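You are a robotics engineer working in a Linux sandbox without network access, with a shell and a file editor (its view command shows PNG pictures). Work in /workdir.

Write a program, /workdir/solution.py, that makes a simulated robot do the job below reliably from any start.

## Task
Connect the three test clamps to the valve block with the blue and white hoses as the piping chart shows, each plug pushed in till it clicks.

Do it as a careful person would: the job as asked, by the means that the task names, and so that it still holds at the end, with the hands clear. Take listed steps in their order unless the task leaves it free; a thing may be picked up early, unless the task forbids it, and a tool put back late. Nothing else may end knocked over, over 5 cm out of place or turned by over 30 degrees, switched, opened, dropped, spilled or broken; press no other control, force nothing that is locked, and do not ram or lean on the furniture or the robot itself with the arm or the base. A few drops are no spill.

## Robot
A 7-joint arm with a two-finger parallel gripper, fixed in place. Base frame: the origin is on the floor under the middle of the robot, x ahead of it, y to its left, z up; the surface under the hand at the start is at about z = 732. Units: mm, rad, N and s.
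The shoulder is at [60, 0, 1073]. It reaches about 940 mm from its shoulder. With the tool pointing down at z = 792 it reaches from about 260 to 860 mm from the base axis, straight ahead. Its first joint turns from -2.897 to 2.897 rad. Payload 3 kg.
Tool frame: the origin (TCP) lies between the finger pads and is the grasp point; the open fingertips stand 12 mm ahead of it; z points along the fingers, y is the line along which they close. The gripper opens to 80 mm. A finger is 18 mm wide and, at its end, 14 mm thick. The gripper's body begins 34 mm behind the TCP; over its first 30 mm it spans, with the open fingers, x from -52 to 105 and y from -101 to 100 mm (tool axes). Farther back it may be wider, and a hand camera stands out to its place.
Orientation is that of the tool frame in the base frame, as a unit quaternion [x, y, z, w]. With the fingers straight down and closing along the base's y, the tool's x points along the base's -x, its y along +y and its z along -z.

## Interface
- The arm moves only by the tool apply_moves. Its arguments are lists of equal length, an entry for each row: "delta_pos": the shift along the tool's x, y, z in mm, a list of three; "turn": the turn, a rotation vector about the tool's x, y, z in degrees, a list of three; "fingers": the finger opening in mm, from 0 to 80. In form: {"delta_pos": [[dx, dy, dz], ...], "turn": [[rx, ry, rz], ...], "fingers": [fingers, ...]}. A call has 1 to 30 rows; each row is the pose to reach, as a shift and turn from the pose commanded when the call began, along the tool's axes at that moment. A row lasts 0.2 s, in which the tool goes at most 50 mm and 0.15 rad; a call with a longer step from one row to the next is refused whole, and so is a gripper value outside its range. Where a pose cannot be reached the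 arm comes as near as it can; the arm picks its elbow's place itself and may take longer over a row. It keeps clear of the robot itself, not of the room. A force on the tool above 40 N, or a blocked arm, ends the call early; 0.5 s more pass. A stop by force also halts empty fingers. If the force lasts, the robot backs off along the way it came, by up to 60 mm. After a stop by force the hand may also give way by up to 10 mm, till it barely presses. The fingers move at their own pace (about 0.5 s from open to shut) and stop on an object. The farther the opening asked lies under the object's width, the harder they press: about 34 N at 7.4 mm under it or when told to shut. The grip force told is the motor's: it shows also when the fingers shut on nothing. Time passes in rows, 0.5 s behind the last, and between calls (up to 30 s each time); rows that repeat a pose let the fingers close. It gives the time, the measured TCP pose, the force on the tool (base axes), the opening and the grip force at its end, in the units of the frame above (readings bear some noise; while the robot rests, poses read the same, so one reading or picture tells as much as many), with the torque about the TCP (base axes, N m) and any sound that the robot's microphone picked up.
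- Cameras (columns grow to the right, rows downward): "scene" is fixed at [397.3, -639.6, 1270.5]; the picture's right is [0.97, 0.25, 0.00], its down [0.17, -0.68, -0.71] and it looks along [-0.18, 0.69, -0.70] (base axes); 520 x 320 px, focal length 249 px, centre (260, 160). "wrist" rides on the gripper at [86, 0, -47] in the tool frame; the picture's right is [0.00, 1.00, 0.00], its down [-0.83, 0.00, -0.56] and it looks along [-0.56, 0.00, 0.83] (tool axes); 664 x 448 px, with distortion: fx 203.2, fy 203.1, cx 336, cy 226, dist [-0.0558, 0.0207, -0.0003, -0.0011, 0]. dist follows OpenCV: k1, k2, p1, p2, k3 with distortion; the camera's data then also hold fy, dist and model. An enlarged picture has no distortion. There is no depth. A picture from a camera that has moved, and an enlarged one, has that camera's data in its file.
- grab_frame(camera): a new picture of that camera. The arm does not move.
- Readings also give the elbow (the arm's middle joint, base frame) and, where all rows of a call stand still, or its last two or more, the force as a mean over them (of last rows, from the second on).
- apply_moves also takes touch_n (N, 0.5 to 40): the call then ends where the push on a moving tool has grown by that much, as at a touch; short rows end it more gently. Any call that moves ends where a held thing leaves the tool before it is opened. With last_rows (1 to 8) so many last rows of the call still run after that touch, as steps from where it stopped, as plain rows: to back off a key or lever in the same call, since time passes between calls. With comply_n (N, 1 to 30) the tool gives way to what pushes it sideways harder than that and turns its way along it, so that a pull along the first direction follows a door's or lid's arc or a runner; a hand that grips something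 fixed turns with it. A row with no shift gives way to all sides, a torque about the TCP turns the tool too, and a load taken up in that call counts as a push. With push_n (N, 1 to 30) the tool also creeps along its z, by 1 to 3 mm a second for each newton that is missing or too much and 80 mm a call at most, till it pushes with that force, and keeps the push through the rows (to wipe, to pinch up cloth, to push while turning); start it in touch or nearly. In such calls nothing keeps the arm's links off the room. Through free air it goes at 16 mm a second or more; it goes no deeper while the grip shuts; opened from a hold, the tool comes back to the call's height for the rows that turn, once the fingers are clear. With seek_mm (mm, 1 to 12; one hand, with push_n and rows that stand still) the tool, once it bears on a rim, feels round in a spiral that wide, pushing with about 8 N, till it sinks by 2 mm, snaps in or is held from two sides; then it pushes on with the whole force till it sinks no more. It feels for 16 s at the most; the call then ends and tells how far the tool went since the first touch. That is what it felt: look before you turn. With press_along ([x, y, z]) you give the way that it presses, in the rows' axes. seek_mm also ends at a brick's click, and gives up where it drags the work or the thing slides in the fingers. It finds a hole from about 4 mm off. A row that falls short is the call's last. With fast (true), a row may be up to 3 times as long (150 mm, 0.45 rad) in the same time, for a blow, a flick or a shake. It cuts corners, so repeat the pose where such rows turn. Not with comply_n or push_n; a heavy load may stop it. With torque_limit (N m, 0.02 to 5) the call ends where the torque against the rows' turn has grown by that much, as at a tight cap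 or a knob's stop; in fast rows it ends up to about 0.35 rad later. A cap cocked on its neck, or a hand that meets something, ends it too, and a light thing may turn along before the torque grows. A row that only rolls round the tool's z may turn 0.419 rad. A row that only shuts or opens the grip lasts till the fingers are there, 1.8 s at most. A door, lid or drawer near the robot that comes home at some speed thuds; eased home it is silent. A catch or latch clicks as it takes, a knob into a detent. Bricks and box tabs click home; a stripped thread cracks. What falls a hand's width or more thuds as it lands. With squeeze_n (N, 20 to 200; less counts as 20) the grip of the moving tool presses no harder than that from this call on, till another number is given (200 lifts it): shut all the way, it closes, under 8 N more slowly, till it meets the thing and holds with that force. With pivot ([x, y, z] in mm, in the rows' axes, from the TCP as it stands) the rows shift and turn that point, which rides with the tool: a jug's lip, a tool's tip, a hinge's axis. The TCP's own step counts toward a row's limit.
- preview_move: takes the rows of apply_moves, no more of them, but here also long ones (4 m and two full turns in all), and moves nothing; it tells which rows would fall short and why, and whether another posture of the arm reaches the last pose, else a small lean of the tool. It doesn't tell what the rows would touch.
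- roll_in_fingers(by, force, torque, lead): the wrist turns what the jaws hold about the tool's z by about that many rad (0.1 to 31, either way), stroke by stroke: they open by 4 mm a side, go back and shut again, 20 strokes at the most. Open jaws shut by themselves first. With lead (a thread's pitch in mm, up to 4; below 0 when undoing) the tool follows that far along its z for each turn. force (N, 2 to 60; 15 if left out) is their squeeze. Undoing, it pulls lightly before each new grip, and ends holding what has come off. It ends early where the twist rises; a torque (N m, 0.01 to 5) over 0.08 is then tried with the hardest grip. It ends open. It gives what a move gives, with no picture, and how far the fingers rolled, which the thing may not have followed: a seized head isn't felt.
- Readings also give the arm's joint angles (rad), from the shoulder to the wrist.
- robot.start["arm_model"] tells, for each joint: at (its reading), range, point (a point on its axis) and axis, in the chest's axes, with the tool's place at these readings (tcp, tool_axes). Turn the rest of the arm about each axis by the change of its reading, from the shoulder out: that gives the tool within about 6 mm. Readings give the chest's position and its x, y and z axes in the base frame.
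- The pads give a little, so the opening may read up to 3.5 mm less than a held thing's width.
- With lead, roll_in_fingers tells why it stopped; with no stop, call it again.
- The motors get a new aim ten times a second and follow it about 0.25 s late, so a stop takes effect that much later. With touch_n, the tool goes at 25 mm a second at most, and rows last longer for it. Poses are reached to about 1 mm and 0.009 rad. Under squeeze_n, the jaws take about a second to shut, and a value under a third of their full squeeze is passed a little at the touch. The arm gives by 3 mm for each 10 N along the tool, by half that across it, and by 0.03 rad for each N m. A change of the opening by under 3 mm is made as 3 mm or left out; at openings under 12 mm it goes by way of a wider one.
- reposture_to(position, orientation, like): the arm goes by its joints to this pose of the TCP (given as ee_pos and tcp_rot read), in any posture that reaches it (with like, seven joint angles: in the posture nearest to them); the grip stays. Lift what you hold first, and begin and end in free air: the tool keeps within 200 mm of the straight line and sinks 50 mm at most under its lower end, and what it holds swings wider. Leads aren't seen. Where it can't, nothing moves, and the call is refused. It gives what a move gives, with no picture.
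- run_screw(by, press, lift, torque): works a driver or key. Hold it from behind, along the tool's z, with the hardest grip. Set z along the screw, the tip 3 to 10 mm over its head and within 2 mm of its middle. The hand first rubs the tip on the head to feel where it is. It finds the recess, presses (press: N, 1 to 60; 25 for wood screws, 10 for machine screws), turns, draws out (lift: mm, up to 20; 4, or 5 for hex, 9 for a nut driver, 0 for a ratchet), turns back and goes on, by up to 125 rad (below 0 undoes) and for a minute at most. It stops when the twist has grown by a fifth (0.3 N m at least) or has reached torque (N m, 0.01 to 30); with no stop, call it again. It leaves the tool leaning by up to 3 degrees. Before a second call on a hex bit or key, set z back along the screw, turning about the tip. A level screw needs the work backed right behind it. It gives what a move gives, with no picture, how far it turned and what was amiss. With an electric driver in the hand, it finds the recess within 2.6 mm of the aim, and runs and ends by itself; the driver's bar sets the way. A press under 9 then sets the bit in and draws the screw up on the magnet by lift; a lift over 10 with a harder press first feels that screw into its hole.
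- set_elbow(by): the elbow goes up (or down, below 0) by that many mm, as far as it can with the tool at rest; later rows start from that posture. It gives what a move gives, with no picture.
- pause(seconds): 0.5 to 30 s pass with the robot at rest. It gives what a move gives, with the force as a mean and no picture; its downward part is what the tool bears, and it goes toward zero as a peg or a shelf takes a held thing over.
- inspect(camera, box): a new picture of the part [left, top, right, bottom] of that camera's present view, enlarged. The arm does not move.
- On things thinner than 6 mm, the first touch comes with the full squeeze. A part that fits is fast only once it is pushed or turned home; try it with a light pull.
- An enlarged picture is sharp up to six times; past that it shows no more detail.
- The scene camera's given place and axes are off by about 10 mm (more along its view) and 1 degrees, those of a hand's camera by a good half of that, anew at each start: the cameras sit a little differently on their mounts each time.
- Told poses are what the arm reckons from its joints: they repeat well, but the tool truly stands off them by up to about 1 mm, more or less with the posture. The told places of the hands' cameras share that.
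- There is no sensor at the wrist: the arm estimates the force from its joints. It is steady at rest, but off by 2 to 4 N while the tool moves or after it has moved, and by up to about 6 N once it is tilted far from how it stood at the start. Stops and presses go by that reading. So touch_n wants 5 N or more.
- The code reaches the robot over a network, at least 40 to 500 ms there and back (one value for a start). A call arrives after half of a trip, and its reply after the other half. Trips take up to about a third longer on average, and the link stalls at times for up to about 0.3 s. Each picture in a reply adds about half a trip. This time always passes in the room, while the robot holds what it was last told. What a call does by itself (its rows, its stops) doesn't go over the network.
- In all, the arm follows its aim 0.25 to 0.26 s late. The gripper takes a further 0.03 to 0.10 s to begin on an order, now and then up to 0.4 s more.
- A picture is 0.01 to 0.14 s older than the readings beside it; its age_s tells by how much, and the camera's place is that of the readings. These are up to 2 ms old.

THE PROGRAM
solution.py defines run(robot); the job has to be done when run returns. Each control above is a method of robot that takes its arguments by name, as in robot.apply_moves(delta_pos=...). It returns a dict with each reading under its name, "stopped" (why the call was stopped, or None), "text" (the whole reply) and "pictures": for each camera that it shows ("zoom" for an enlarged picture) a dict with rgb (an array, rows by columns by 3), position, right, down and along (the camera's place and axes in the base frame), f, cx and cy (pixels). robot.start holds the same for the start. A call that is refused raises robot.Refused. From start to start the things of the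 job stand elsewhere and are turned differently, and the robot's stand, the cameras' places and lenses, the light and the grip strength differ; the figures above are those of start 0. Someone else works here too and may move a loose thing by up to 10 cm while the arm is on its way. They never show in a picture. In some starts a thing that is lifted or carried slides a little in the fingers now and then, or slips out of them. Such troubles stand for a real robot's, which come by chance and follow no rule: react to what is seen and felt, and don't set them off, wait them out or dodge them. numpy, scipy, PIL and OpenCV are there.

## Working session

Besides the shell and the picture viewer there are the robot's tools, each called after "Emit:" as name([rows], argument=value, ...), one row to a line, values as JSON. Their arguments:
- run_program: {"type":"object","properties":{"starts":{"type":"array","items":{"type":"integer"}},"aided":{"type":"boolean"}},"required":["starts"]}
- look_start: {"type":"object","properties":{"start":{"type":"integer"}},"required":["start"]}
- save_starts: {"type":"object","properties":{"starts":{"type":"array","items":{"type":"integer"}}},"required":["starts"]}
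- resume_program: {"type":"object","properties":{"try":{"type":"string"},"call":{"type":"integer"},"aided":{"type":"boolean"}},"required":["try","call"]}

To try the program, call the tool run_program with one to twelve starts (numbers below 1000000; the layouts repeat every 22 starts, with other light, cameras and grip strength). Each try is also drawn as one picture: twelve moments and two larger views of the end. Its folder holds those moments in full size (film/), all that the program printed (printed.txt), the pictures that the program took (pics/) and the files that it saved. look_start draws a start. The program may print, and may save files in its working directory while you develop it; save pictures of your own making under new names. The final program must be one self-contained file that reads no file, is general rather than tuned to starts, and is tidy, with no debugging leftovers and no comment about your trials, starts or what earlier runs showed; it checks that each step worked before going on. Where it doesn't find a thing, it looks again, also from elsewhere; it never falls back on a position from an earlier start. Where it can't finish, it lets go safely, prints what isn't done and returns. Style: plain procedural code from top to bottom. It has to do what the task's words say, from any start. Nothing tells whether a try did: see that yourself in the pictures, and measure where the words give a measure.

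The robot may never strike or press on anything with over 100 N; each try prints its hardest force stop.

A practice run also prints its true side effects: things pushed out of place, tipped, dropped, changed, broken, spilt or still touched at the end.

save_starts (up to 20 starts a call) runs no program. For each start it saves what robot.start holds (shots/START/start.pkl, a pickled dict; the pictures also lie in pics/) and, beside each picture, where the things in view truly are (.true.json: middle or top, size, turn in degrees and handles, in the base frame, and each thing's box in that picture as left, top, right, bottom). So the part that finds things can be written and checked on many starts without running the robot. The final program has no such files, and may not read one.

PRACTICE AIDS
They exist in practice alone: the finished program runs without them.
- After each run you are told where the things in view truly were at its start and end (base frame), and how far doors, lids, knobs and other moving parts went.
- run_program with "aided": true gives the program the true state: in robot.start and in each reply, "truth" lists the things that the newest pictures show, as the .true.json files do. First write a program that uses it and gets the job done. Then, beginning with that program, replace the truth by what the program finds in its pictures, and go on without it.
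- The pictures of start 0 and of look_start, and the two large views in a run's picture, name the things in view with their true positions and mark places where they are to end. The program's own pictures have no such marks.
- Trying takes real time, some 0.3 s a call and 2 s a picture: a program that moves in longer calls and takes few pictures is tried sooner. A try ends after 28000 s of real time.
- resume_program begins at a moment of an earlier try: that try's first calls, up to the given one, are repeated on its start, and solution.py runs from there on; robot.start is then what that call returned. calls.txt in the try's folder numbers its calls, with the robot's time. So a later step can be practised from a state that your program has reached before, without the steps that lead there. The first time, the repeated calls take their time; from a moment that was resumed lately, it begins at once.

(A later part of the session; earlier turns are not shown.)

```bash
cd /workdir; cat dev/fake.py dev/mv.py; cat src/d_hose.py
```

```text
import sys,time; sys.path.insert(0,'dev'); from off import *
g=load(); globals().update(g)
class Stop(Exception): pass
def fake_send(rows,**o):
    q=now.joints[None]
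    for r in np.asarray(rows,float): q,_=track(q,r[:3],axes_of(r),4)
    now.joints=q[0]; now.pose=np.array(rows[-1],float); now.position=now.pose[:3].copy(); now.axes=axes_of(now.pose); return True
g['send']=fake_send
def state(run,n):
    v=view_of(g,f'runs/{run}/v{n:03d}.pkl'); now.tip,now.opening=pickle.load(open(f'runs/{run}/n{n:03d}.pkl','rb')); now.lean=0; now.width=14.4; now.heard=''
    if not hasattr(world,'maps'): world.maps={}
    g['take_picture']=lambda *a:v; return v
def resurvey(run,n,side):
    state(run,n); l=g['look_down_from']; g['look_down_from']=lambda *a:None; m=survey(side,0); g['look_down_from']=l; return m
def timed(f,*a):
    t=time.time()
    try: f(*a)
    except Trouble as e: print('TROUBLE',e)
    print('   -- %s %.1f s'%(f.__name__,time.time()-t))
import sys,pickle,cv2,numpy as np,re
out,cols,sc=sys.argv[1],int(sys.argv[2]),float(sys.argv[3]); ims=[]
for f in sys.argv[4:]:
    im=cv2.imread(f) if f.endswith('png') else pickle.load(open(f,'rb'))[0]['rgb'][...,::-1]
    im=cv2.resize(im,None,fx=sc,fy=sc,interpolation=cv2.INTER_AREA if sc<1 else cv2.INTER_CUBIC)
    cv2.putText(im,re.sub(r'.*start|\.p..','',f),(3,14),0,.5,(0,255,255),1); ims.append(im)
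h=max(i.shape[0] for i in ims); w=max(i.shape[1] for i in ims)
M=np.zeros((h*-(-len(ims)//cols),w*cols,3),np.uint8)
for k,i in enumerate(ims): M[k//cols*h:k//cols*h+i.shape[0],k%cols*w:k%cols*w+i.shape[1]]=i
cv2.imwrite(out,M)


# ---------------------------------------------------------------- hoses and plugs

def ramp(x, low, high):
    return np.clip((x - low) / (high - low), 0, 1)


def on_plate(places):
    x, y, _ = np.moveaxis(seen_from(world.plate, places), -1, 0)
    return (np.abs(x + 26) < 140) & (np.abs(y) < 187)


def colour_maps(view, origin, size, scale):
    """A flat map at the height of a lying plug's axis: how brassy, blue, white and unlike the table each spot is."""
    flat, places = top_view(view, origin, 0.0, size, scale)
    shown = ndimage.binary_erosion(flat.sum(-1) > 0, iterations=2) & ~hidden_by_chart(view.told_place, places)
    warmth = np.log((flat[..., 0] + 6) / (flat[..., 2] + 6)) - world.table_warmth
    light = np.log(flat.mean(-1) + 6)
    wood = (shown & (np.abs(warmth) < 0.09)).astype(np.float32)
    around = [cv2.blur(m, (int(50 * scale),) * 2) for m in (light * wood, wood)]
    lighter = light - (around[0] + 1e-3 * np.median(light[shown])) / (around[1] + 1e-3)
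    white = ramp(-warmth, 0.08, 0.2) * ramp(-warmth, 0.8, 0.55) * ramp(lighter, -0.1, 0.12) * (1 - 0.6 * on_plate(places))
    layers = dict(brass=ramp(warmth, 0.15, 0.55), blue=ramp(-warmth, 0.6, 1.2), white=white,
                  thing=ramp(np.abs(warmth), 0.07, 0.22))
    return SimpleNamespace(origin=places[0, 0], scale=scale, places=places, shown=shown, flat=flat,
                           **{name: (layer * shown).astype(np.float32) for name, layer in layers.items()})


def value_at(maps, layer, points):
    cells = (np.asarray(points)[..., :2] - maps.origin[:2]) * maps.scale
    return ndimage.map_coordinates(getattr(maps, layer), np.moveaxis(cells, -1, 0), order=1)


def plug_scores(maps, tips, yaws):
    """How well a plug with its tip at each place, pointing each way, explains a map; also how blue its collar is."""
    def mean(layer, back, side):
        back, side = (v.ravel()[:, None] for v in np.meshgrid(back, side))
        spots = tips[:, None] - back * heading(yaws)[:, None] + side * heading(yaws + 90)[:, None]
        return value_at(maps, layer, spots).mean(1)

    nose, body = np.linspace(1, NOSE - 2, 6), np.linspace(NOSE + 2, BARREL - 1, 8)
    score = mean("brass", nose, (-2.2, 0, 2.2)) - 0.5 * mean("brass", nose, (-4.6, 4.6))
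    score += 0.4 * (mean("brass", (0.8,), (-1.5, 0, 1.5)) - mean("brass", (-0.8, -2), (-1.5, 0, 1.5)))
    score += mean("thing", body, (-5, -2, 2, 5)) - mean("brass", body, (-3, 0, 3)) - 0.6 * mean("thing", body, (-10.5, 10.5))
    blue, white = ((mean(c, (BARREL + 1.5, BARREL + 3.5), (-4, 0, 4)) + mean(c, COLLAR + np.array([2, 5, 8]), (-1, 1))) / 2
                   for c in ("blue", "white"))
    return score + np.maximum(blue, white), blue


def fit_plug(maps, tip, yaw, stages):
    """Shifts and turns a plug on ever finer grids till it fits a map best."""
    for reach, swing in stages:
        x, y, a = (v.ravel() for v in np.meshgrid(*[np.linspace(-1, 1, 7)] * 3))
        tips, yaws = tip + reach * np.c_[x, y, 0 * x], yaw + swing * a
        scores, blueness = plug_scores(maps, tips, yaws)
        best = scores.argmax()
        tip, yaw = tips[best], yaws[best]
    return SimpleNamespace(tip=tip, yaw=wrap(yaw), score=scores[best], colour="blue" if blueness[best] > 0.35 else "white")


def plugs_in(maps):
    found, yaws = [], np.arange(0, 360, 6.0)
    for centre, area, points in blobs(maps.brass > 0.25, maps.places, maps.scale):
        if 6 < area < 600:
            for spot in points[::max(1, len(points) // 6)] if area > 130 else [centre]:
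                tips = spot + (NOSE / 2 - 0.5) * heading(yaws)
                best = plug_scores(maps, tips, yaws)[0].argmax()
                found.append(fit_plug(maps, tips[best], yaws[best], ((3, 9), (1, 3))))
    plugs = []
    for plug in sorted(found, key=lambda p: -p.score):
        if plug.score > 1.6 and all(np.linalg.norm(plug.tip - other.tip) > 11 for other in plugs):
            plugs.append(plug)
    return plugs


def back_from_tip(plug, distance):
    return plug.tip - np.multiply.outer(distance, heading(plug.yaw))


def trace_hose(maps, plug, plugs):
    """Follows a hose from a plug by a beam search: its middle line, and the plug at its other end or None."""
    others = [other for other in plugs if other is not plug and other.colour == plug.colour]
    lines, yaws, scores = back_from_tip(plug, COLLAR)[None, None], np.array([plug.yaw + 180]), np.zeros(1)
    turns, step = np.array([0, -5, 5, -11, 11, -18, 18, -27, 27.0]), 5.0
    best = -np.inf, lines[0], None
    for count in range(1, int(HOSE_LENGTH / step) + 6):
        parents = np.repeat(np.arange(len(lines)), len(turns))
        turned = np.tile(turns, len(lines))
        yaws = yaws[parents] + turned
        spots, aside = lines[parents, -1] + step * heading(yaws), 5.5 * heading(yaws + 90)
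        sides = value_at(maps, plug.colour, spots + aside) + value_at(maps, plug.colour, spots - aside)
        gain = value_at(maps, plug.colour, spots) - 0.25 * sides - 0.25 - (turned / 32) ** 2
        again = np.linalg.norm(lines[parents, :-6] - spots[:, None], axis=2).min(1, initial=99) < 3
        scores = scores[parents] + gain - again
        order = np.argsort(-scores)
        cells = np.round(np.c_[spots[:, :2] / 2.5, yaws / 12][order])
        kept = order[np.sort(np.unique(cells, axis=0, return_index=True)[1])[:120]]
        lines, yaws, scores = np.concatenate([lines[parents[kept]], spots[kept, None]], 1), yaws[kept], scores[kept]
        if scores[0] > best[0]:
            best = scores[0], lines[0], None
        for other in others if count * step > HOSE_LENGTH - 80 else []:
            arrived = (np.linalg.norm(lines[:, -1] - back_from_tip(other, COLLAR), axis=1) < 5) & (np.abs(wrap(yaws - other.yaw)) < 40)
            if arrived.any() and scores[arrived].max() + 8 > best[0]:
                best = scores[arrived].max() + 8, lines[arrived][0], other
    return best[1:]


def first_cover(maps, plug):
    """How far from a plug's tip another hose first lies across it or its hose; infinite where none does."""
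    own = np.r_[back_from_tip(plug, np.arange(0, COLLAR, 5.0)), plug.line]
    own = ndimage.zoom(own, (3, 1), order=1)
    first = np.inf
    for other in maps.plugs:
        if other is not plug and other is not plug.mate and other.mate is not plug:
            gaps = np.linalg.norm(own[:, None] - ndimage.zoom(other.line, (3, 1), order=1), axis=2).min(1)
            stretches, count = ndimage.label(gaps < 4)
            for (k,) in ndimage.minimum_position(gaps, stretches, range(1, count + 1)) if count else []:
                if gaps[k] < 2.5 and (value_at(maps, "blue", own[k:k + 1])[0] > 0.4) == (other.colour == "blue"):
                    first = min(first, k * 5 / 3)
    return first
```

```bash
cd /workdir; R=runs/047_start671; sed -n 284,300p $R/log.txt | cut -c1-160; grep -n "aside" $R/log.txt; sed -n '3078,3260p' $R/log.txt | grep -v "rate\|no way" | cut -c1-180 | tail -70; python3 dev/mv.py v/a.png 2 0.9 $R/v027.pkl $R/v028.pkl $R/v031.pkl $R/v057.pkl
```

```text
===== X OUT 2A blue None
way 2 of 24 cost 2.3 step 0.31 margin 0.68 ends [ 0.96  0.57  0.43  1.14 -0.02  1.8   0.57]
heard thud
send 23 t 329.0 to [ 231.    613.02 1125.04 -134.88   22.      0.  ] err [ 0.5   1.38 -0.74] F [ 1.07 -0.13  0.15] w 35.0 q [ 0.99  0.57  0.38  1.13 -0.    1.81
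picture 30
  plug blue [204.51 302.37   8.  ] yaw 154 score 2.5 len 140 False 178.33333333333334
  plug blue [203.26 345.59   8.  ] yaw 156 score 2.4 len 110 False 73.33333333333333
  rate [204.51 302.37   8.  ] 0 room -85.0 clutter 0.24 0
  rate [204.51 302.37   8.  ] -14 room -104.2 clutter 0.10 0
  rate [204.51 302.37   8.  ] 14 room -63.3 clutter 0.50 0
  rate [204.51 302.37   8.  ] -28 room -81.6 clutter 0.27 0
  rate [204.51 302.37   8.  ] 28 room -64.6 clutter 0.73 0
spot [ 40.  370.   16.3] 0.0516019379481042
no way miss 0.20649200449387312 []
no way miss 0.2011499076215129 []
no way miss 0.255014146229638 []
no way miss 0.2567653748036628 []
259:aside [141.25 101.67  16.  ] 22.876478563859074 0.06088460286458333 to [ 40. 370.  20.] False
1144:aside [233.1 332.5  16. ] -25.123521436140955 6.818114030361175 to [ 40. 370.  20.] False
3104:aside [231.73 334.96  16.  ] -22.12352143614138 8.20862594686388 to [ 40. 370.  20.] False
way 0 of 12 cost 6.1 step 0.25 margin 0.00 ends [-0.03  0.46  0.64  1.34 -0.35  1.8  -0.2 ]
send 17 t 2173.4 to [ 613.66  232.01 1125.04 -134.88   22.      0.  ] err [-0.86 -0.51  1.36] F [ 0.19 -1.83  0.23] w 29.4 q [-0.    0.45  0.59  1.35 -0.33  1.79 -0.21]  
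elbow 2175.3 [ 0.43  0.4   0.02  1.35 -0.13  1.76 -0.34] [-0.06  0.09  0.06] None
picture 246
  plug blue [ -99.94 -294.76    8.  ] yaw -158 score 2.5 len 360 False inf
  plug white [  58.95 -257.07    8.  ] yaw 5 score 2.4 len 365 True 110.0
  plug white [  54.38 -215.44    8.  ] yaw 6 score 2.0 len 370 True 115.0
doubts [0.98]
way 1 of 12 cost 1.0 step 0.13 margin 0.96 ends [ 0.41  0.77 -0.02  1.89 -0.39  1.25 -0.26]
send 17 t 2181.0 to [ 522.95  130.55  791.82 -127.     47.      0.  ] err [ 1.05 -0.35 -0.12] F [-0.6 -2.   1.1] w 34.3 q [ 0.41  0.68  0.    1.87 -0.38  1.36 -0.28]  
picture 247
close [-1.16 -0.28 -0.  ] -1.0 3.0766373
send 2 t 2182.6 to [ 510.16  114.13  756.82 -127.33   47.      0.  ] err [ 1.14 -0.73  0.48] F [ 0.3 -2.3  1.5] w 34.3 q [ 0.4   0.72 -0.01  1.92 -0.39  1.27 -0.26]  
send 3 t 2184.1 to [ 510.16  114.13  736.82 -127.33   47.      0.  ] err [ 1.04 -0.73 -0.32] F [-0.5 -0.9  3.3] w 34.3 q [ 0.4   0.77 -0.01  1.89 -0.4   1.25 -0.25]  
picture 248
close [ 0.56  3.59 -0.  ] -2.6666666666666714 2.8493032
slide -3.8
send 2 t 2185.7 to [ 511.66  117.61  736.82 -127.33   47.      0.  ] err [ 0.94 -0.51  0.18] F [-0.4 -0.9  1.8] w 34.3 q [ 0.4   0.77 -0.01  1.89 -0.39  1.25 -0.25]  
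send 3 t 2187.2 to [ 511.66  117.61  736.82 -127.33   47.      0.  ] err [ 1.24 -0.61  0.38] F [ 0.06 -0.97  1.68] w 14.7 q [ 0.4   0.77 -0.01  1.88 -0.39  1.25 -0.25]  
took high 0.4 width 14.7
send 3 t 2188.5 to [ 511.66  117.61  791.82 -127.33   47.      0.  ] err [ 0.24 -1.01  0.38] F [ 0.1 -1.3  0.1] w 14.7 q [ 0.4   0.64 -0.    1.94 -0.38  1.33 -0.27]  
picture 249
held 39.0 0.1 -4.7 (-8.7) lean -5.5 clear 0.82 width 14.7
yaws [[255.0, 10.5, 0.0], [240.0, 9.4, 0.5], [270.0, 10.5, 0.5], [225.0, 11.2, 1.0], [285.0, 10.5, 1.0], [300.0, 10.5, 1.5], [315.0, 10.5, 2.0], [330.0, 10.5, 2.5], [345.0, 11.1, 3
way 144 of 684 cost 3.3 step 0.15 margin 0.57 ends [ 0.43  0.55  0.12  2.1   0.82  0.89 -2.48]
second 270.0 extra 0.9
send 20 t 2207.9 to [463.22 346.51 955.52 -44.88 -39.54   0.  ] err [ 0.58 -0.21 -0.52] F [ 1.4 -0.4  1. ] w 14.7 q [ 0.41  0.22  0.11  2.14  0.72  1.11 -2.27]  
picture 250
held 41.1 0.4 -11.3 (-9.1) lean -3.6 clear 0.87 width 14.7
send 11 t 2211.2 to [465.15 344.94 820.89 -44.88 -41.42   0.  ] err [ 1.15 -0.14 -0.39] F [ 1.1  -1.24  1.54] w 14.7 q [ 0.43  0.51  0.1   2.09  0.82  0.95 -2.47]  
send 4 t 2212.8 to [465.15 344.94 806.89 -44.88 -41.42   0.  ] err [ 1.65 -0.14  6.91] F [0.2 0.  2.8] w 14.7 q [ 0.43  0.53  0.1   2.09  0.82  0.94 -2.48] stopped in row 4: the fo
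depth 1.1
seek 2220.1 [0. 0. 0.] [ 0.72 -1.03  8.82] : [4.712, -2.269] | the tool went since the first touch: [-3.8, 1.1, -8.2] | chest position: [0.1, 0.1, 1072.9] | chest axes: [[1.0, 0.0,
depth 9.1 moved [-2.27 -0.77]
send 4 t 2221.6 to [463.   346.   799.39 -44.88 -41.42   0.  ] err [ 0.3  -0.1   6.11] F [-2.91 -3.17 18.82] w 14.7 q [ 0.41  0.55  0.12  2.09  0.83  0.94 -2.49]  
depth 9.3 [-4. -2. 17.] rock 0 torque 0.07797973965271987
send 3 t 2222.9 to [461.85 345.45 796.39 -44.88 -41.42   0.  ] err [1.25 0.25 8.31] F [-2.31 -2.32 24.34] w 14.7 q [ 0.41  0.55  0.12  2.09  0.83  0.93 -2.49]  
depth 10.1 [-3. -1. 23.] rock 0 torque 0.07797973965271987
send 3 t 2224.3 to [460.88 345.14 795.51 -44.88 -41.42   0.  ] err [2.22 0.46 8.99] F [-1.14 -0.46 24.5 ] w 14.7 q [ 0.41  0.55  0.12  2.09  0.84  0.93 -2.5 ]  
heard snap
send 2 t 2225.4 to [458.82 347.19 796.05 -44.88 -37.42   0.  ] err [2.38 0.11 3.95] F [ 2.9 -1.8 11.2] w 14.7 q [ 0.45  0.53  0.12  2.12  0.81  0.85 -2.47]  snap
depth 15.4 [ 2. -1. 10.] at rock 4 snap
send 1 t 2226.3 to [458.82 347.19 795.05 -44.88 -37.42   0.  ] err [2.38 0.11 4.95] F [ 2.4 -2.6 14.1] w 14.7 q [ 0.45  0.53  0.12  2.11  0.81  0.85 -2.47]  
send 1 t 2227.2 to [461.2  347.3  800.   -44.88 -37.42   0.  ] err [0.1 0.  0. ] F [ 1.4 -1.5  2.6] w 14.7 q [ 0.45  0.54  0.12  2.11  0.81  0.86 -2.47]  
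send 3 t 2228.8 to [461.2  347.3  800.   -44.88 -37.42   0.  ] err [ 0.1 -0.1 -0.2] F [ 0.99 -1.54  1.08] w 28.7 q [ 0.45  0.53  0.12  2.12  0.81  0.85 -2.46]  
send 22 t 2237.8 to [493.4  315.02 985.52 -44.88 -37.42   0.  ] err [ 0.7  -0.62 -0.12] F [ 1.7 -1.3  1.5] w 28.7 q [ 0.37  0.2   0.07  2.07  0.65  1.2  -2.26]  
===== Z IN 3B white None
way 1 of 24 cost 1.9 step 0.19 margin 0.86 ends [ 0.49  0.4  -0.07  1.35 -0.11  1.76 -0.36]
send 22 t 2243.0 to [ 613.66  232.01 1125.04 -134.88   22.      0.  ] err [ 0.24 -1.11 -0.84] F [-1.09 -3.15  1.09] w 28.7 q [ 0.52  0.39 -0.1   1.36 -0.1   1.75 -0.37]  
picture 251
  plug white [  44.69 -277.25    8.  ] yaw 8 score 2.8 len 370 True inf
  plug white [  55.35 -213.31    8.  ] yaw 9 score 2.2 len 370 True inf
way 9 of 24 cost 2.9 step 0.22 margin 0.62 ends [ 0.47  0.62 -0.22  2.26  2.23  0.71  0.4 ]
send 30 t 2250.9 to [ 550.03  146.61  830.52 -307.     47.      0.  ] err [ 0.37  0.19 -1.32] F [ 1.1 -1.   0.8] w 28.7 q [ 0.46  0.33 -0.23  2.42  2.06  0.62  0.55]  
send 2 t 2252.1 to [ 550.03  146.61  791.82 -307.     47.      0.  ] err [-0.13 -0.41 -1.02] F [ 2.  -2.4  1.6] w 28.7 q [ 0.45  0.44 -0.23  2.38  2.13  0.67  0.46]  
picture 252
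close [ 1.   -0.37 -0.  ] -1.0 3.2842672
send 2 t 2253.6 to [ 562.63  162.51  756.82 -307.57   47.      0.  ] err [-0.53 -0.51 -1.32] F [ 1.2 -1.1  0.1] w 28.7 q [ 0.45  0.57 -0.2   2.29  2.21  0.69  0.42]  
send 3 t 2255.2 to [ 562.63  162.51  736.82 -307.57   47.      0.  ] err [-0.03 -0.31 -1.02] F [ 1.5 -3.1  1.9] w 28.7 q [ 0.47  0.63 -0.23  2.26  2.25  0.72  0.4 ]  
picture 253
close [-0.12 -0.32 -0.  ] -0.4333333333333371 3.2366257
slide 0.2
send 3 t 2257.1 to [ 562.63  162.51  736.82 -307.57   47.      0.  ] err [-0.23 -0.31 -0.92] F [ 1.49 -3.08  1.93] w 14.7 q [ 0.47  0.63 -0.23  2.26  2.25  0.72  0.4 ]  
took high -0.9 width 14.7
send 3 t 2258.4 to [ 562.63  162.51  791.82 -307.57   47.      0.  ] err [-0.13  0.39 -0.72] F [ 1.4 -2.5 -0.5] w 14.7 q [ 0.48  0.47 -0.22  2.33  2.16  0.65  0.49]  
picture 254
held 38.3 -0.5 -3.6 (-7.4) lean 0.0 clear 0.80 width 14.7
yaws [[255.0, 9.8, 0.0], [240.0, 10.0, 0.5], [270.0, 10.6, 0.5], [225.0, 10.8, 1.0], [285.0, 10.2, 1.0], [300.0, 10.2, 1.5], [210.0, 10.2, 1.5], [195.0, 9.2, 2.0], [315.0, 10.8, 2.
yaws [[255.0, 9.4, 0.0], [240.0, 10.0, 0.5], [270.0, 9.4, 0.5], [285.0, 9.4, 1.0], [215.0, 10.2, 1.3], [300.0, 9.4, 1.5], [315.0, 9.4, 2.0], [330.0, 9.4, 2.5], [345.0, 9.8, 3.0]]
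way 184 of 504 cost 10.0 step 0.22 margin 0.31 ends [ 0.88  0.2  -0.38  2.7   2.33  0.6  -2.79]
```

View /workdir/v/a.png

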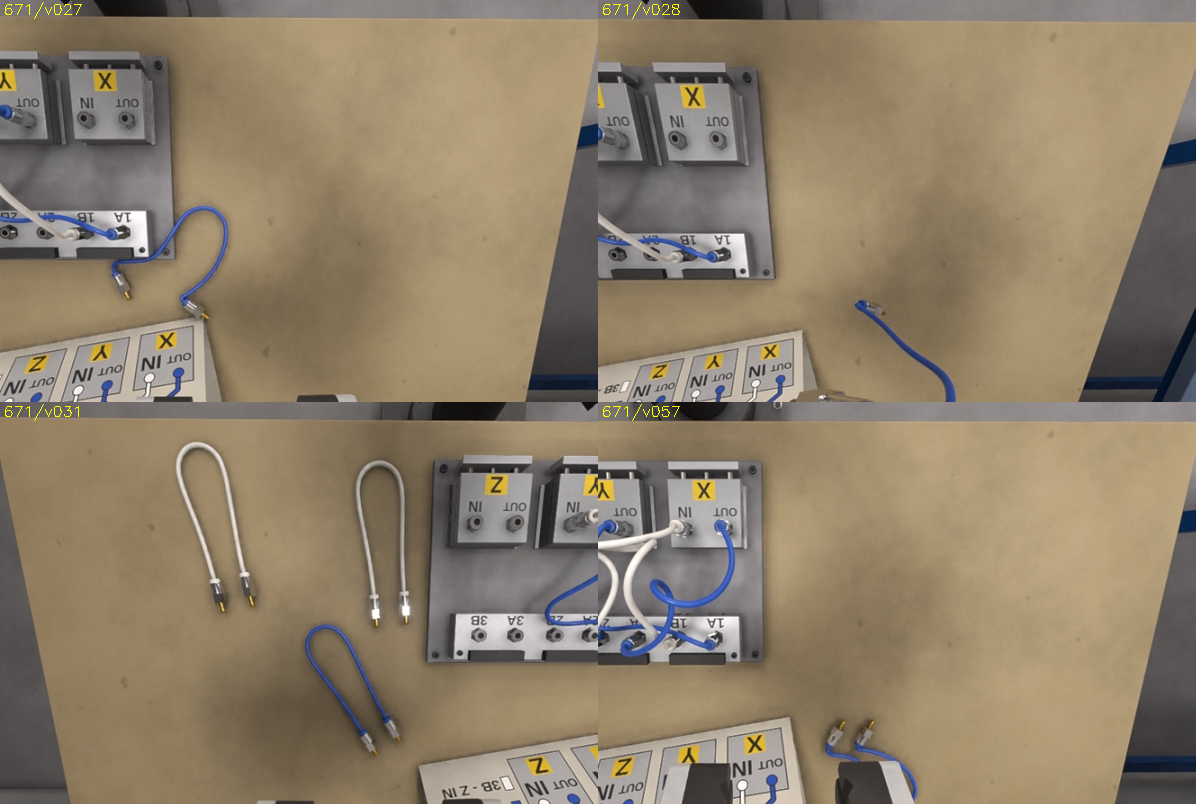

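```bash
cd /workdir; R=runs/047_start671; python3 dev/mv.py v/a.png 2 1 $R/v028.pkl $R/v029.pkl $R/film/*3*.png; ls $R/film; for s in 663 666 668 673 678 680 681; do echo == $s; grep -n -B8 "taken badly" runs/047_start$s/log.txt | grep "took\|held\|picture\|slide" | cut -c1-120 | paste -s -d'|' | sed 's/|[0-9]*-slide/\nslide/g'; done
```

```text
00_0s.png
01_66s.png
02_126s.png
03_220s.png
04_367s.png
05_539s.png
06_836s.png
07_1099s.png
08_1363s.png
09_1686s.png
10_1979s.png
11_2362s.png
== 663
183-picture 20
slide 1.4|187-took high 2.3 width 14.3|189-picture 21|190-held 51.6 -2.1 -4.9 (-10.6) lean -0.4 clear 0.84 width 14.3|247-picture 25
slide 1.2|251-took high -0.2 width 19.0|281-picture 28
slide 1.1|285-took high -0.1 width 19.0|315-picture 31
slide 1.0|319-took high -0.6 width 18.7|380-picture 35
slide 1.0|384-took high 0.2 width 19.0
== 666
695-picture 64
slide 0.2|699-took high 2.2 width 14.4|701-picture 65|702-held 44.7 1.1 -10.7 (-10.5) lean 0.0 clear 0.60 width 14.0|729-picture 68
slide 1.4|733-took high 2.5 width 14.0|735-picture 69|736-held 48.4 2.4 -18.5 (-10.8) lean 0.0 clear 0.31 width 14.0|763-picture 72
slide 0.7|767-took high 2.6 width 14.0|769-picture 73|770-held 53.3 1.9 -12.9 (-10.9) lean 4.6 clear 0.46 width 14.0|797-picture 76
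slide 1.4|801-took high 2.5 width 14.0|803-picture 77|804-held 44.2 1.9 -5.3 (-10.8) lean -5.5 clear 0.73 width 14.0
== 668
233-picture 25
slide 0.8|237-took high -0.9 width 14.4|239-picture 26|240-held 44.9 1.5 -0.1 (-7.4) lean -6.2 clear 0.79 width 14.4|758-picture 72
slide 0.6|762-took high 0.2 width 14.4|764-picture 73|765-held 45.1 0.5 -8.5 (-8.5) lean 0.0 clear 0.55 width 14.4
== 673
281-picture 30
slide 1.6|285-took high -1.1 width 14.4|287-picture 31|288-held 44.0 0.8 -5.9 (-7.2) lean -14.1 clear 0.80 width 14.4
== 678
191-slide 2.0|194-took high 2.3 width 14.3|196-picture 23|197-held 44.8 2.4 -4.9 (-10.6) lean 0.0 clear 0.75 width 14.3
== 680
425-picture 35
slide -0.1|429-took high 0.2 width 14.5|431-picture 36|432-held 31.5 -3.9 -22.5 (-8.5) lean -22.6 clear 0.46 width 1.3
== 681
648-slide -3.2|651-took high 0.0 width 15.1|653-picture 55|654-held 34.1 -1.1 5.7 (-8.3) lean 18.9 clear 0.79 width 15.1
slide -9.0|703-took high 0.0 width 15.1|705-picture 60|706-held 32.0 0.1 5.7 (-8.3) lean 28.2 clear 0.78 width 15.1
```

View /workdir/v/a.png

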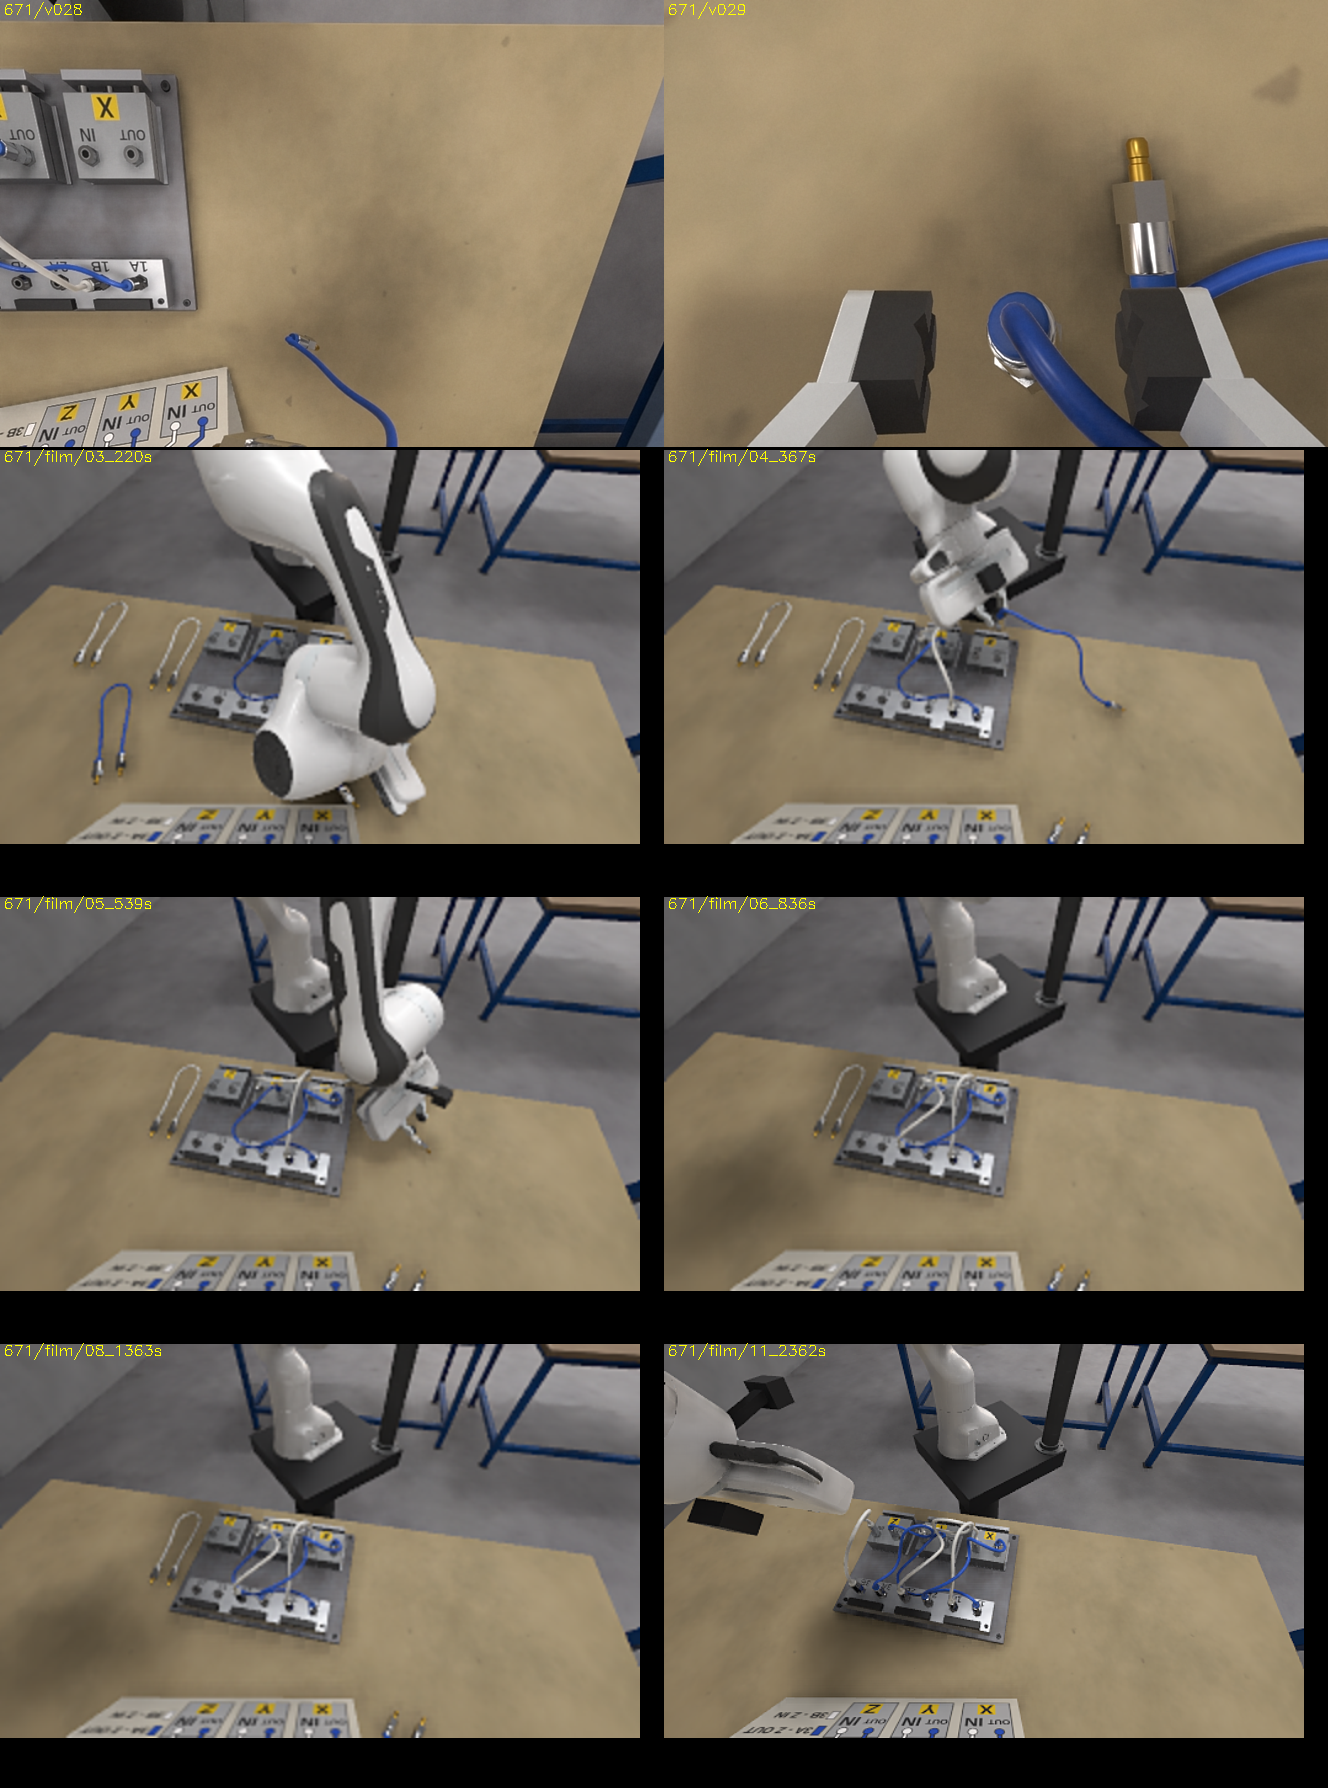

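```bash
cd /workdir; R=runs/047_start666; sed -n 680,770p $R/log.txt | cut -c1-170 | grep -v "  rate"; python3 dev/mv.py v/a.png 3 0.7 $R/v06{2,3,4,5,6,7,8,9}.pkl $R/v070.pkl
```

```text
way 0 of 24 cost 1.3 step 0.12 margin 0.88 ends [-0.7   0.85  0.16  1.76  0.57  1.15  0.53]
send 17 t 826.4 to [ 568.74 -217.53  792.14 -266.     47.      0.  ] err [ 0.86 -0.87 -0.24] F [-1.   0.1  0.9] w 40.0 q [-0.76  0.76  0.19  1.76  0.51  1.23  0.59]  
picture 63
close [ 0.26 -0.3  -0.  ] -2.0 3.0263155
send 2 t 827.9 to [ 566.07 -197.16  757.14 -268.43   47.      0.  ] err [ 1.13 -0.34  0.16] F [-1.2 -0.5 -0.6] w 40.0 q [-0.75  0.8   0.2   1.81  0.56  1.13  0.58]  
send 3 t 829.4 to [ 566.07 -197.16  737.14 -268.43   47.      0.  ] err [ 1.03 -0.64  2.16] F [-3.6  2.2  6. ] w 40.0 q [-0.74  0.84  0.2   1.79  0.56  1.11  0.57]  
picture 64
close [ 0.1   0.22 -0.  ] 0.4333333333333371 3.1550126
slide 0.2
send 3 t 831.3 to [ 566.07 -197.16  737.14 -268.43   47.      0.  ] err [-0.37 -1.04  2.16] F [-4.65  2.19  7.36] w 14.4 q [-0.74  0.84  0.2   1.79  0.56  1.11  0.57]  
took high 2.2 width 14.4
send 3 t 832.6 to [ 566.07 -197.16  792.14 -268.43   47.      0.  ] err [ 0.63 -0.24 -0.04] F [-1.5  0.   0.4] w 14.0 q [-0.75  0.71  0.2   1.85  0.56  1.16  0.6 ]  
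picture 65
held 44.7 1.1 -10.7 (-10.5) lean 0.0 clear 0.60 width 14.0
TROUBLE the plug was taken badly
send 8 t 837.0 to [ 566.07 -197.16  739.14 -268.43   47.      0.  ] err [ 0.83 -0.14  1.16] F [-2.   1.2  1.8] w 14.0 q [-0.73  0.83  0.19  1.8   0.56  1.11  0.56]  
send 3 t 838.5 to [ 566.07 -197.16  739.14 -268.43   47.      0.  ] err [ 1.53 -0.44  0.66] F [-0.48  1.83  3.6 ] w 29.2 q [-0.73  0.83  0.19  1.79  0.56  1.11  0.56]  
send 10 t 842.6 to [ 566.72 -215.28  810.84 -268.43   47.      0.  ] err [ 0.68 -0.32  0.26] F [-0.6 -0.1  0.3] w 29.2 q [-0.75  0.7   0.18  1.81  0.55  1.22  0.61]  
===== Z IN 3B white None
way 0 of 24 cost 1.2 step 0.12 margin 1.03 ends [-0.66  0.16  0.31  1.69 -0.17  1.66 -0.32]
send 17 t 846.9 to [ 545.79 -220.16 1125.18 -180.24   22.      0.  ] err [1.11 1.76 0.32] F [-0.69  0.79  1.83] w 29.2 q [-0.61  0.16  0.27  1.69 -0.18  1.66 -0.32]  
picture 66
  plug white [ 112.22 -203.08    8.  ] yaw 91 score 2.9 len 370 True inf
  plug white [  98.41 -184.12    8.  ] yaw 77 score 2.9 len 370 True inf
way 0 of 24 cost 1.0 step 0.12 margin 0.78 ends [-0.64  0.94  0.16  1.56  0.28  1.37  0.41]
send 17 t 852.7 to [ 576.59 -211.11  792.14 -241.     47.      0.  ] err [ 0.41 -0.49 -0.04] F [-2.6  0.3  0.5] w 40.3 q [-0.69  0.88  0.2   1.52  0.24  1.48  0.45]  
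picture 67
close [1.08 0.11 0.  ] -2.0 2.5593324
send 2 t 854.5 to [ 566.43 -193.51  757.14 -243.23   47.      0.  ] err [ 0.17 -0.19 -0.14] F [-2.2 -0.8  1.9] w 40.3 q [-0.68  0.89  0.2   1.61  0.27  1.36  0.45]  
send 3 t 856.0 to [ 566.43 -193.51  737.14 -243.23   47.      0.  ] err [ 1.07 -1.39  2.16] F [-2.1  1.4  4.8] w 40.3 q [-0.67  0.93  0.2   1.58  0.27  1.35  0.45]  
picture 68
close [ 0.68 -0.1  -0.  ] -1.7666666666666515 3.1890097
slide 1.4
send 3 t 858.0 to [ 566.43 -193.51  737.14 -243.23   47.      0.  ] err [-0.43 -2.09  2.46] F [-4.74 -0.79  6.27] w 14.0 q [-0.67  0.93  0.19  1.58  0.27  1.35  0.45]  
took high 2.5 width 14.0
send 3 t 859.2 to [ 566.43 -193.51  792.14 -243.23   47.      0.  ] err [ 0.07 -0.09 -0.14] F [-0.6  2.3  1.4] w 14.0 q [-0.68  0.82  0.2   1.64  0.28  1.4   0.46]  
picture 69
held 48.4 2.4 -18.5 (-10.8) lean 0.0 clear 0.31 width 14.0
TROUBLE the plug was taken badly
send 8 t 863.7 to [ 566.43 -193.51  739.14 -243.23   47.      0.  ] err [ 1.17 -0.49  0.66] F [-2.2  0.2  4.2] w 14.0 q [-0.66  0.93  0.19  1.58  0.28  1.35  0.45]  
send 3 t 865.2 to [ 566.43 -193.51  739.14 -243.23   47.      0.  ] err [ 1.67 -0.39  0.46] F [-0.99  0.73  5.32] w 29.2 q [-0.66  0.93  0.19  1.58  0.28  1.35  0.45]  
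send 27 t 876.4 to [ 574.76 -209.6   985.84 -243.23   47.      0.  ] err [0.84 0.9  0.46] F [ 0.7  1.  -0.1] w 29.2 q [-0.72  0.56  0.23  1.54  0.32  1.75  0.56]  
===== Z IN 3B white None
way 0 of 24 cost 0.9 step 0.09 margin 1.17 ends [-0.69  0.17  0.34  1.69 -0.18  1.66 -0.32]
send 17 t 880.6 to [ 545.79 -220.16 1125.18 -180.24   22.      0.  ] err [1.01 2.26 0.22] F [-0.24 -0.09  1.45] w 29.2 q [-0.66  0.17  0.32  1.68 -0.18  1.67 -0.32]  
picture 70
  plug white [  71.54 -192.29    8.  ] yaw 104 score 2.9 len 370 True inf
  plug white [  94.4 -201.3    8. ] yaw 114 score 2.9 len 370 True inf
way 8 of 24 cost 0.9 step 0.13 margin 0.72 ends [-0.59  1.01  0.22  1.44  0.01  1.51  0.26]
send 17 t 886.3 to [ 580.38 -200.63  792.14 -218.     47.      0.  ] err [0.62 0.03 0.36] F [-1.3 -0.5  0.5] w 40.3 q [-0.61  0.95  0.25  1.37 -0.01  1.63  0.28]  
picture 71
close [-0.14 -0.24  0.  ] -2.0 2.372734
send 2 t 887.8 to [ 563.13 -189.03  757.14 -220.     47.      0.  ] err [0.57 0.03 0.26] F [ 0.2 -0.2  0.8] w 40.3 q [-0.62  0.96  0.24  1.47  0.02  1.52  0.29]  
send 3 t 889.3 to [ 563.13 -189.03  737.14 -220.     47.      0.  ] err [ 0.87 -0.57  2.06] F [-3.9  1.1  9.4] w 40.3 q [-0.61  1.    0.23  1.45  0.01  1.51  0.29]  
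picture 72
close [ 0.08 -0.16 -0.  ] 0.0 3.0426288
slide 0.7
send 3 t 891.2 to [ 563.13 -189.03  737.14 -220.     47.      0.  ] err [ 0.27 -2.97  2.56] F [-7.29 -1.8   7.37] w 14.0 q [-0.62  1.    0.23  1.45  0.01  1.51  0.29]  
took high 2.6 width 14.0
send 3 t 892.5 to [ 563.13 -189.03  792.14 -220.     47.      0.  ] err [ 0.47 -0.47 -0.24] F [-2.  -0.6 -2.4] w 14.0 q [-0.62  0.89  0.24  1.5   0.03  1.56  0.29]  
picture 73
held 53.3 1.9 -12.9 (-10.9) lean 4.6 clear 0.46 width 14.0
```

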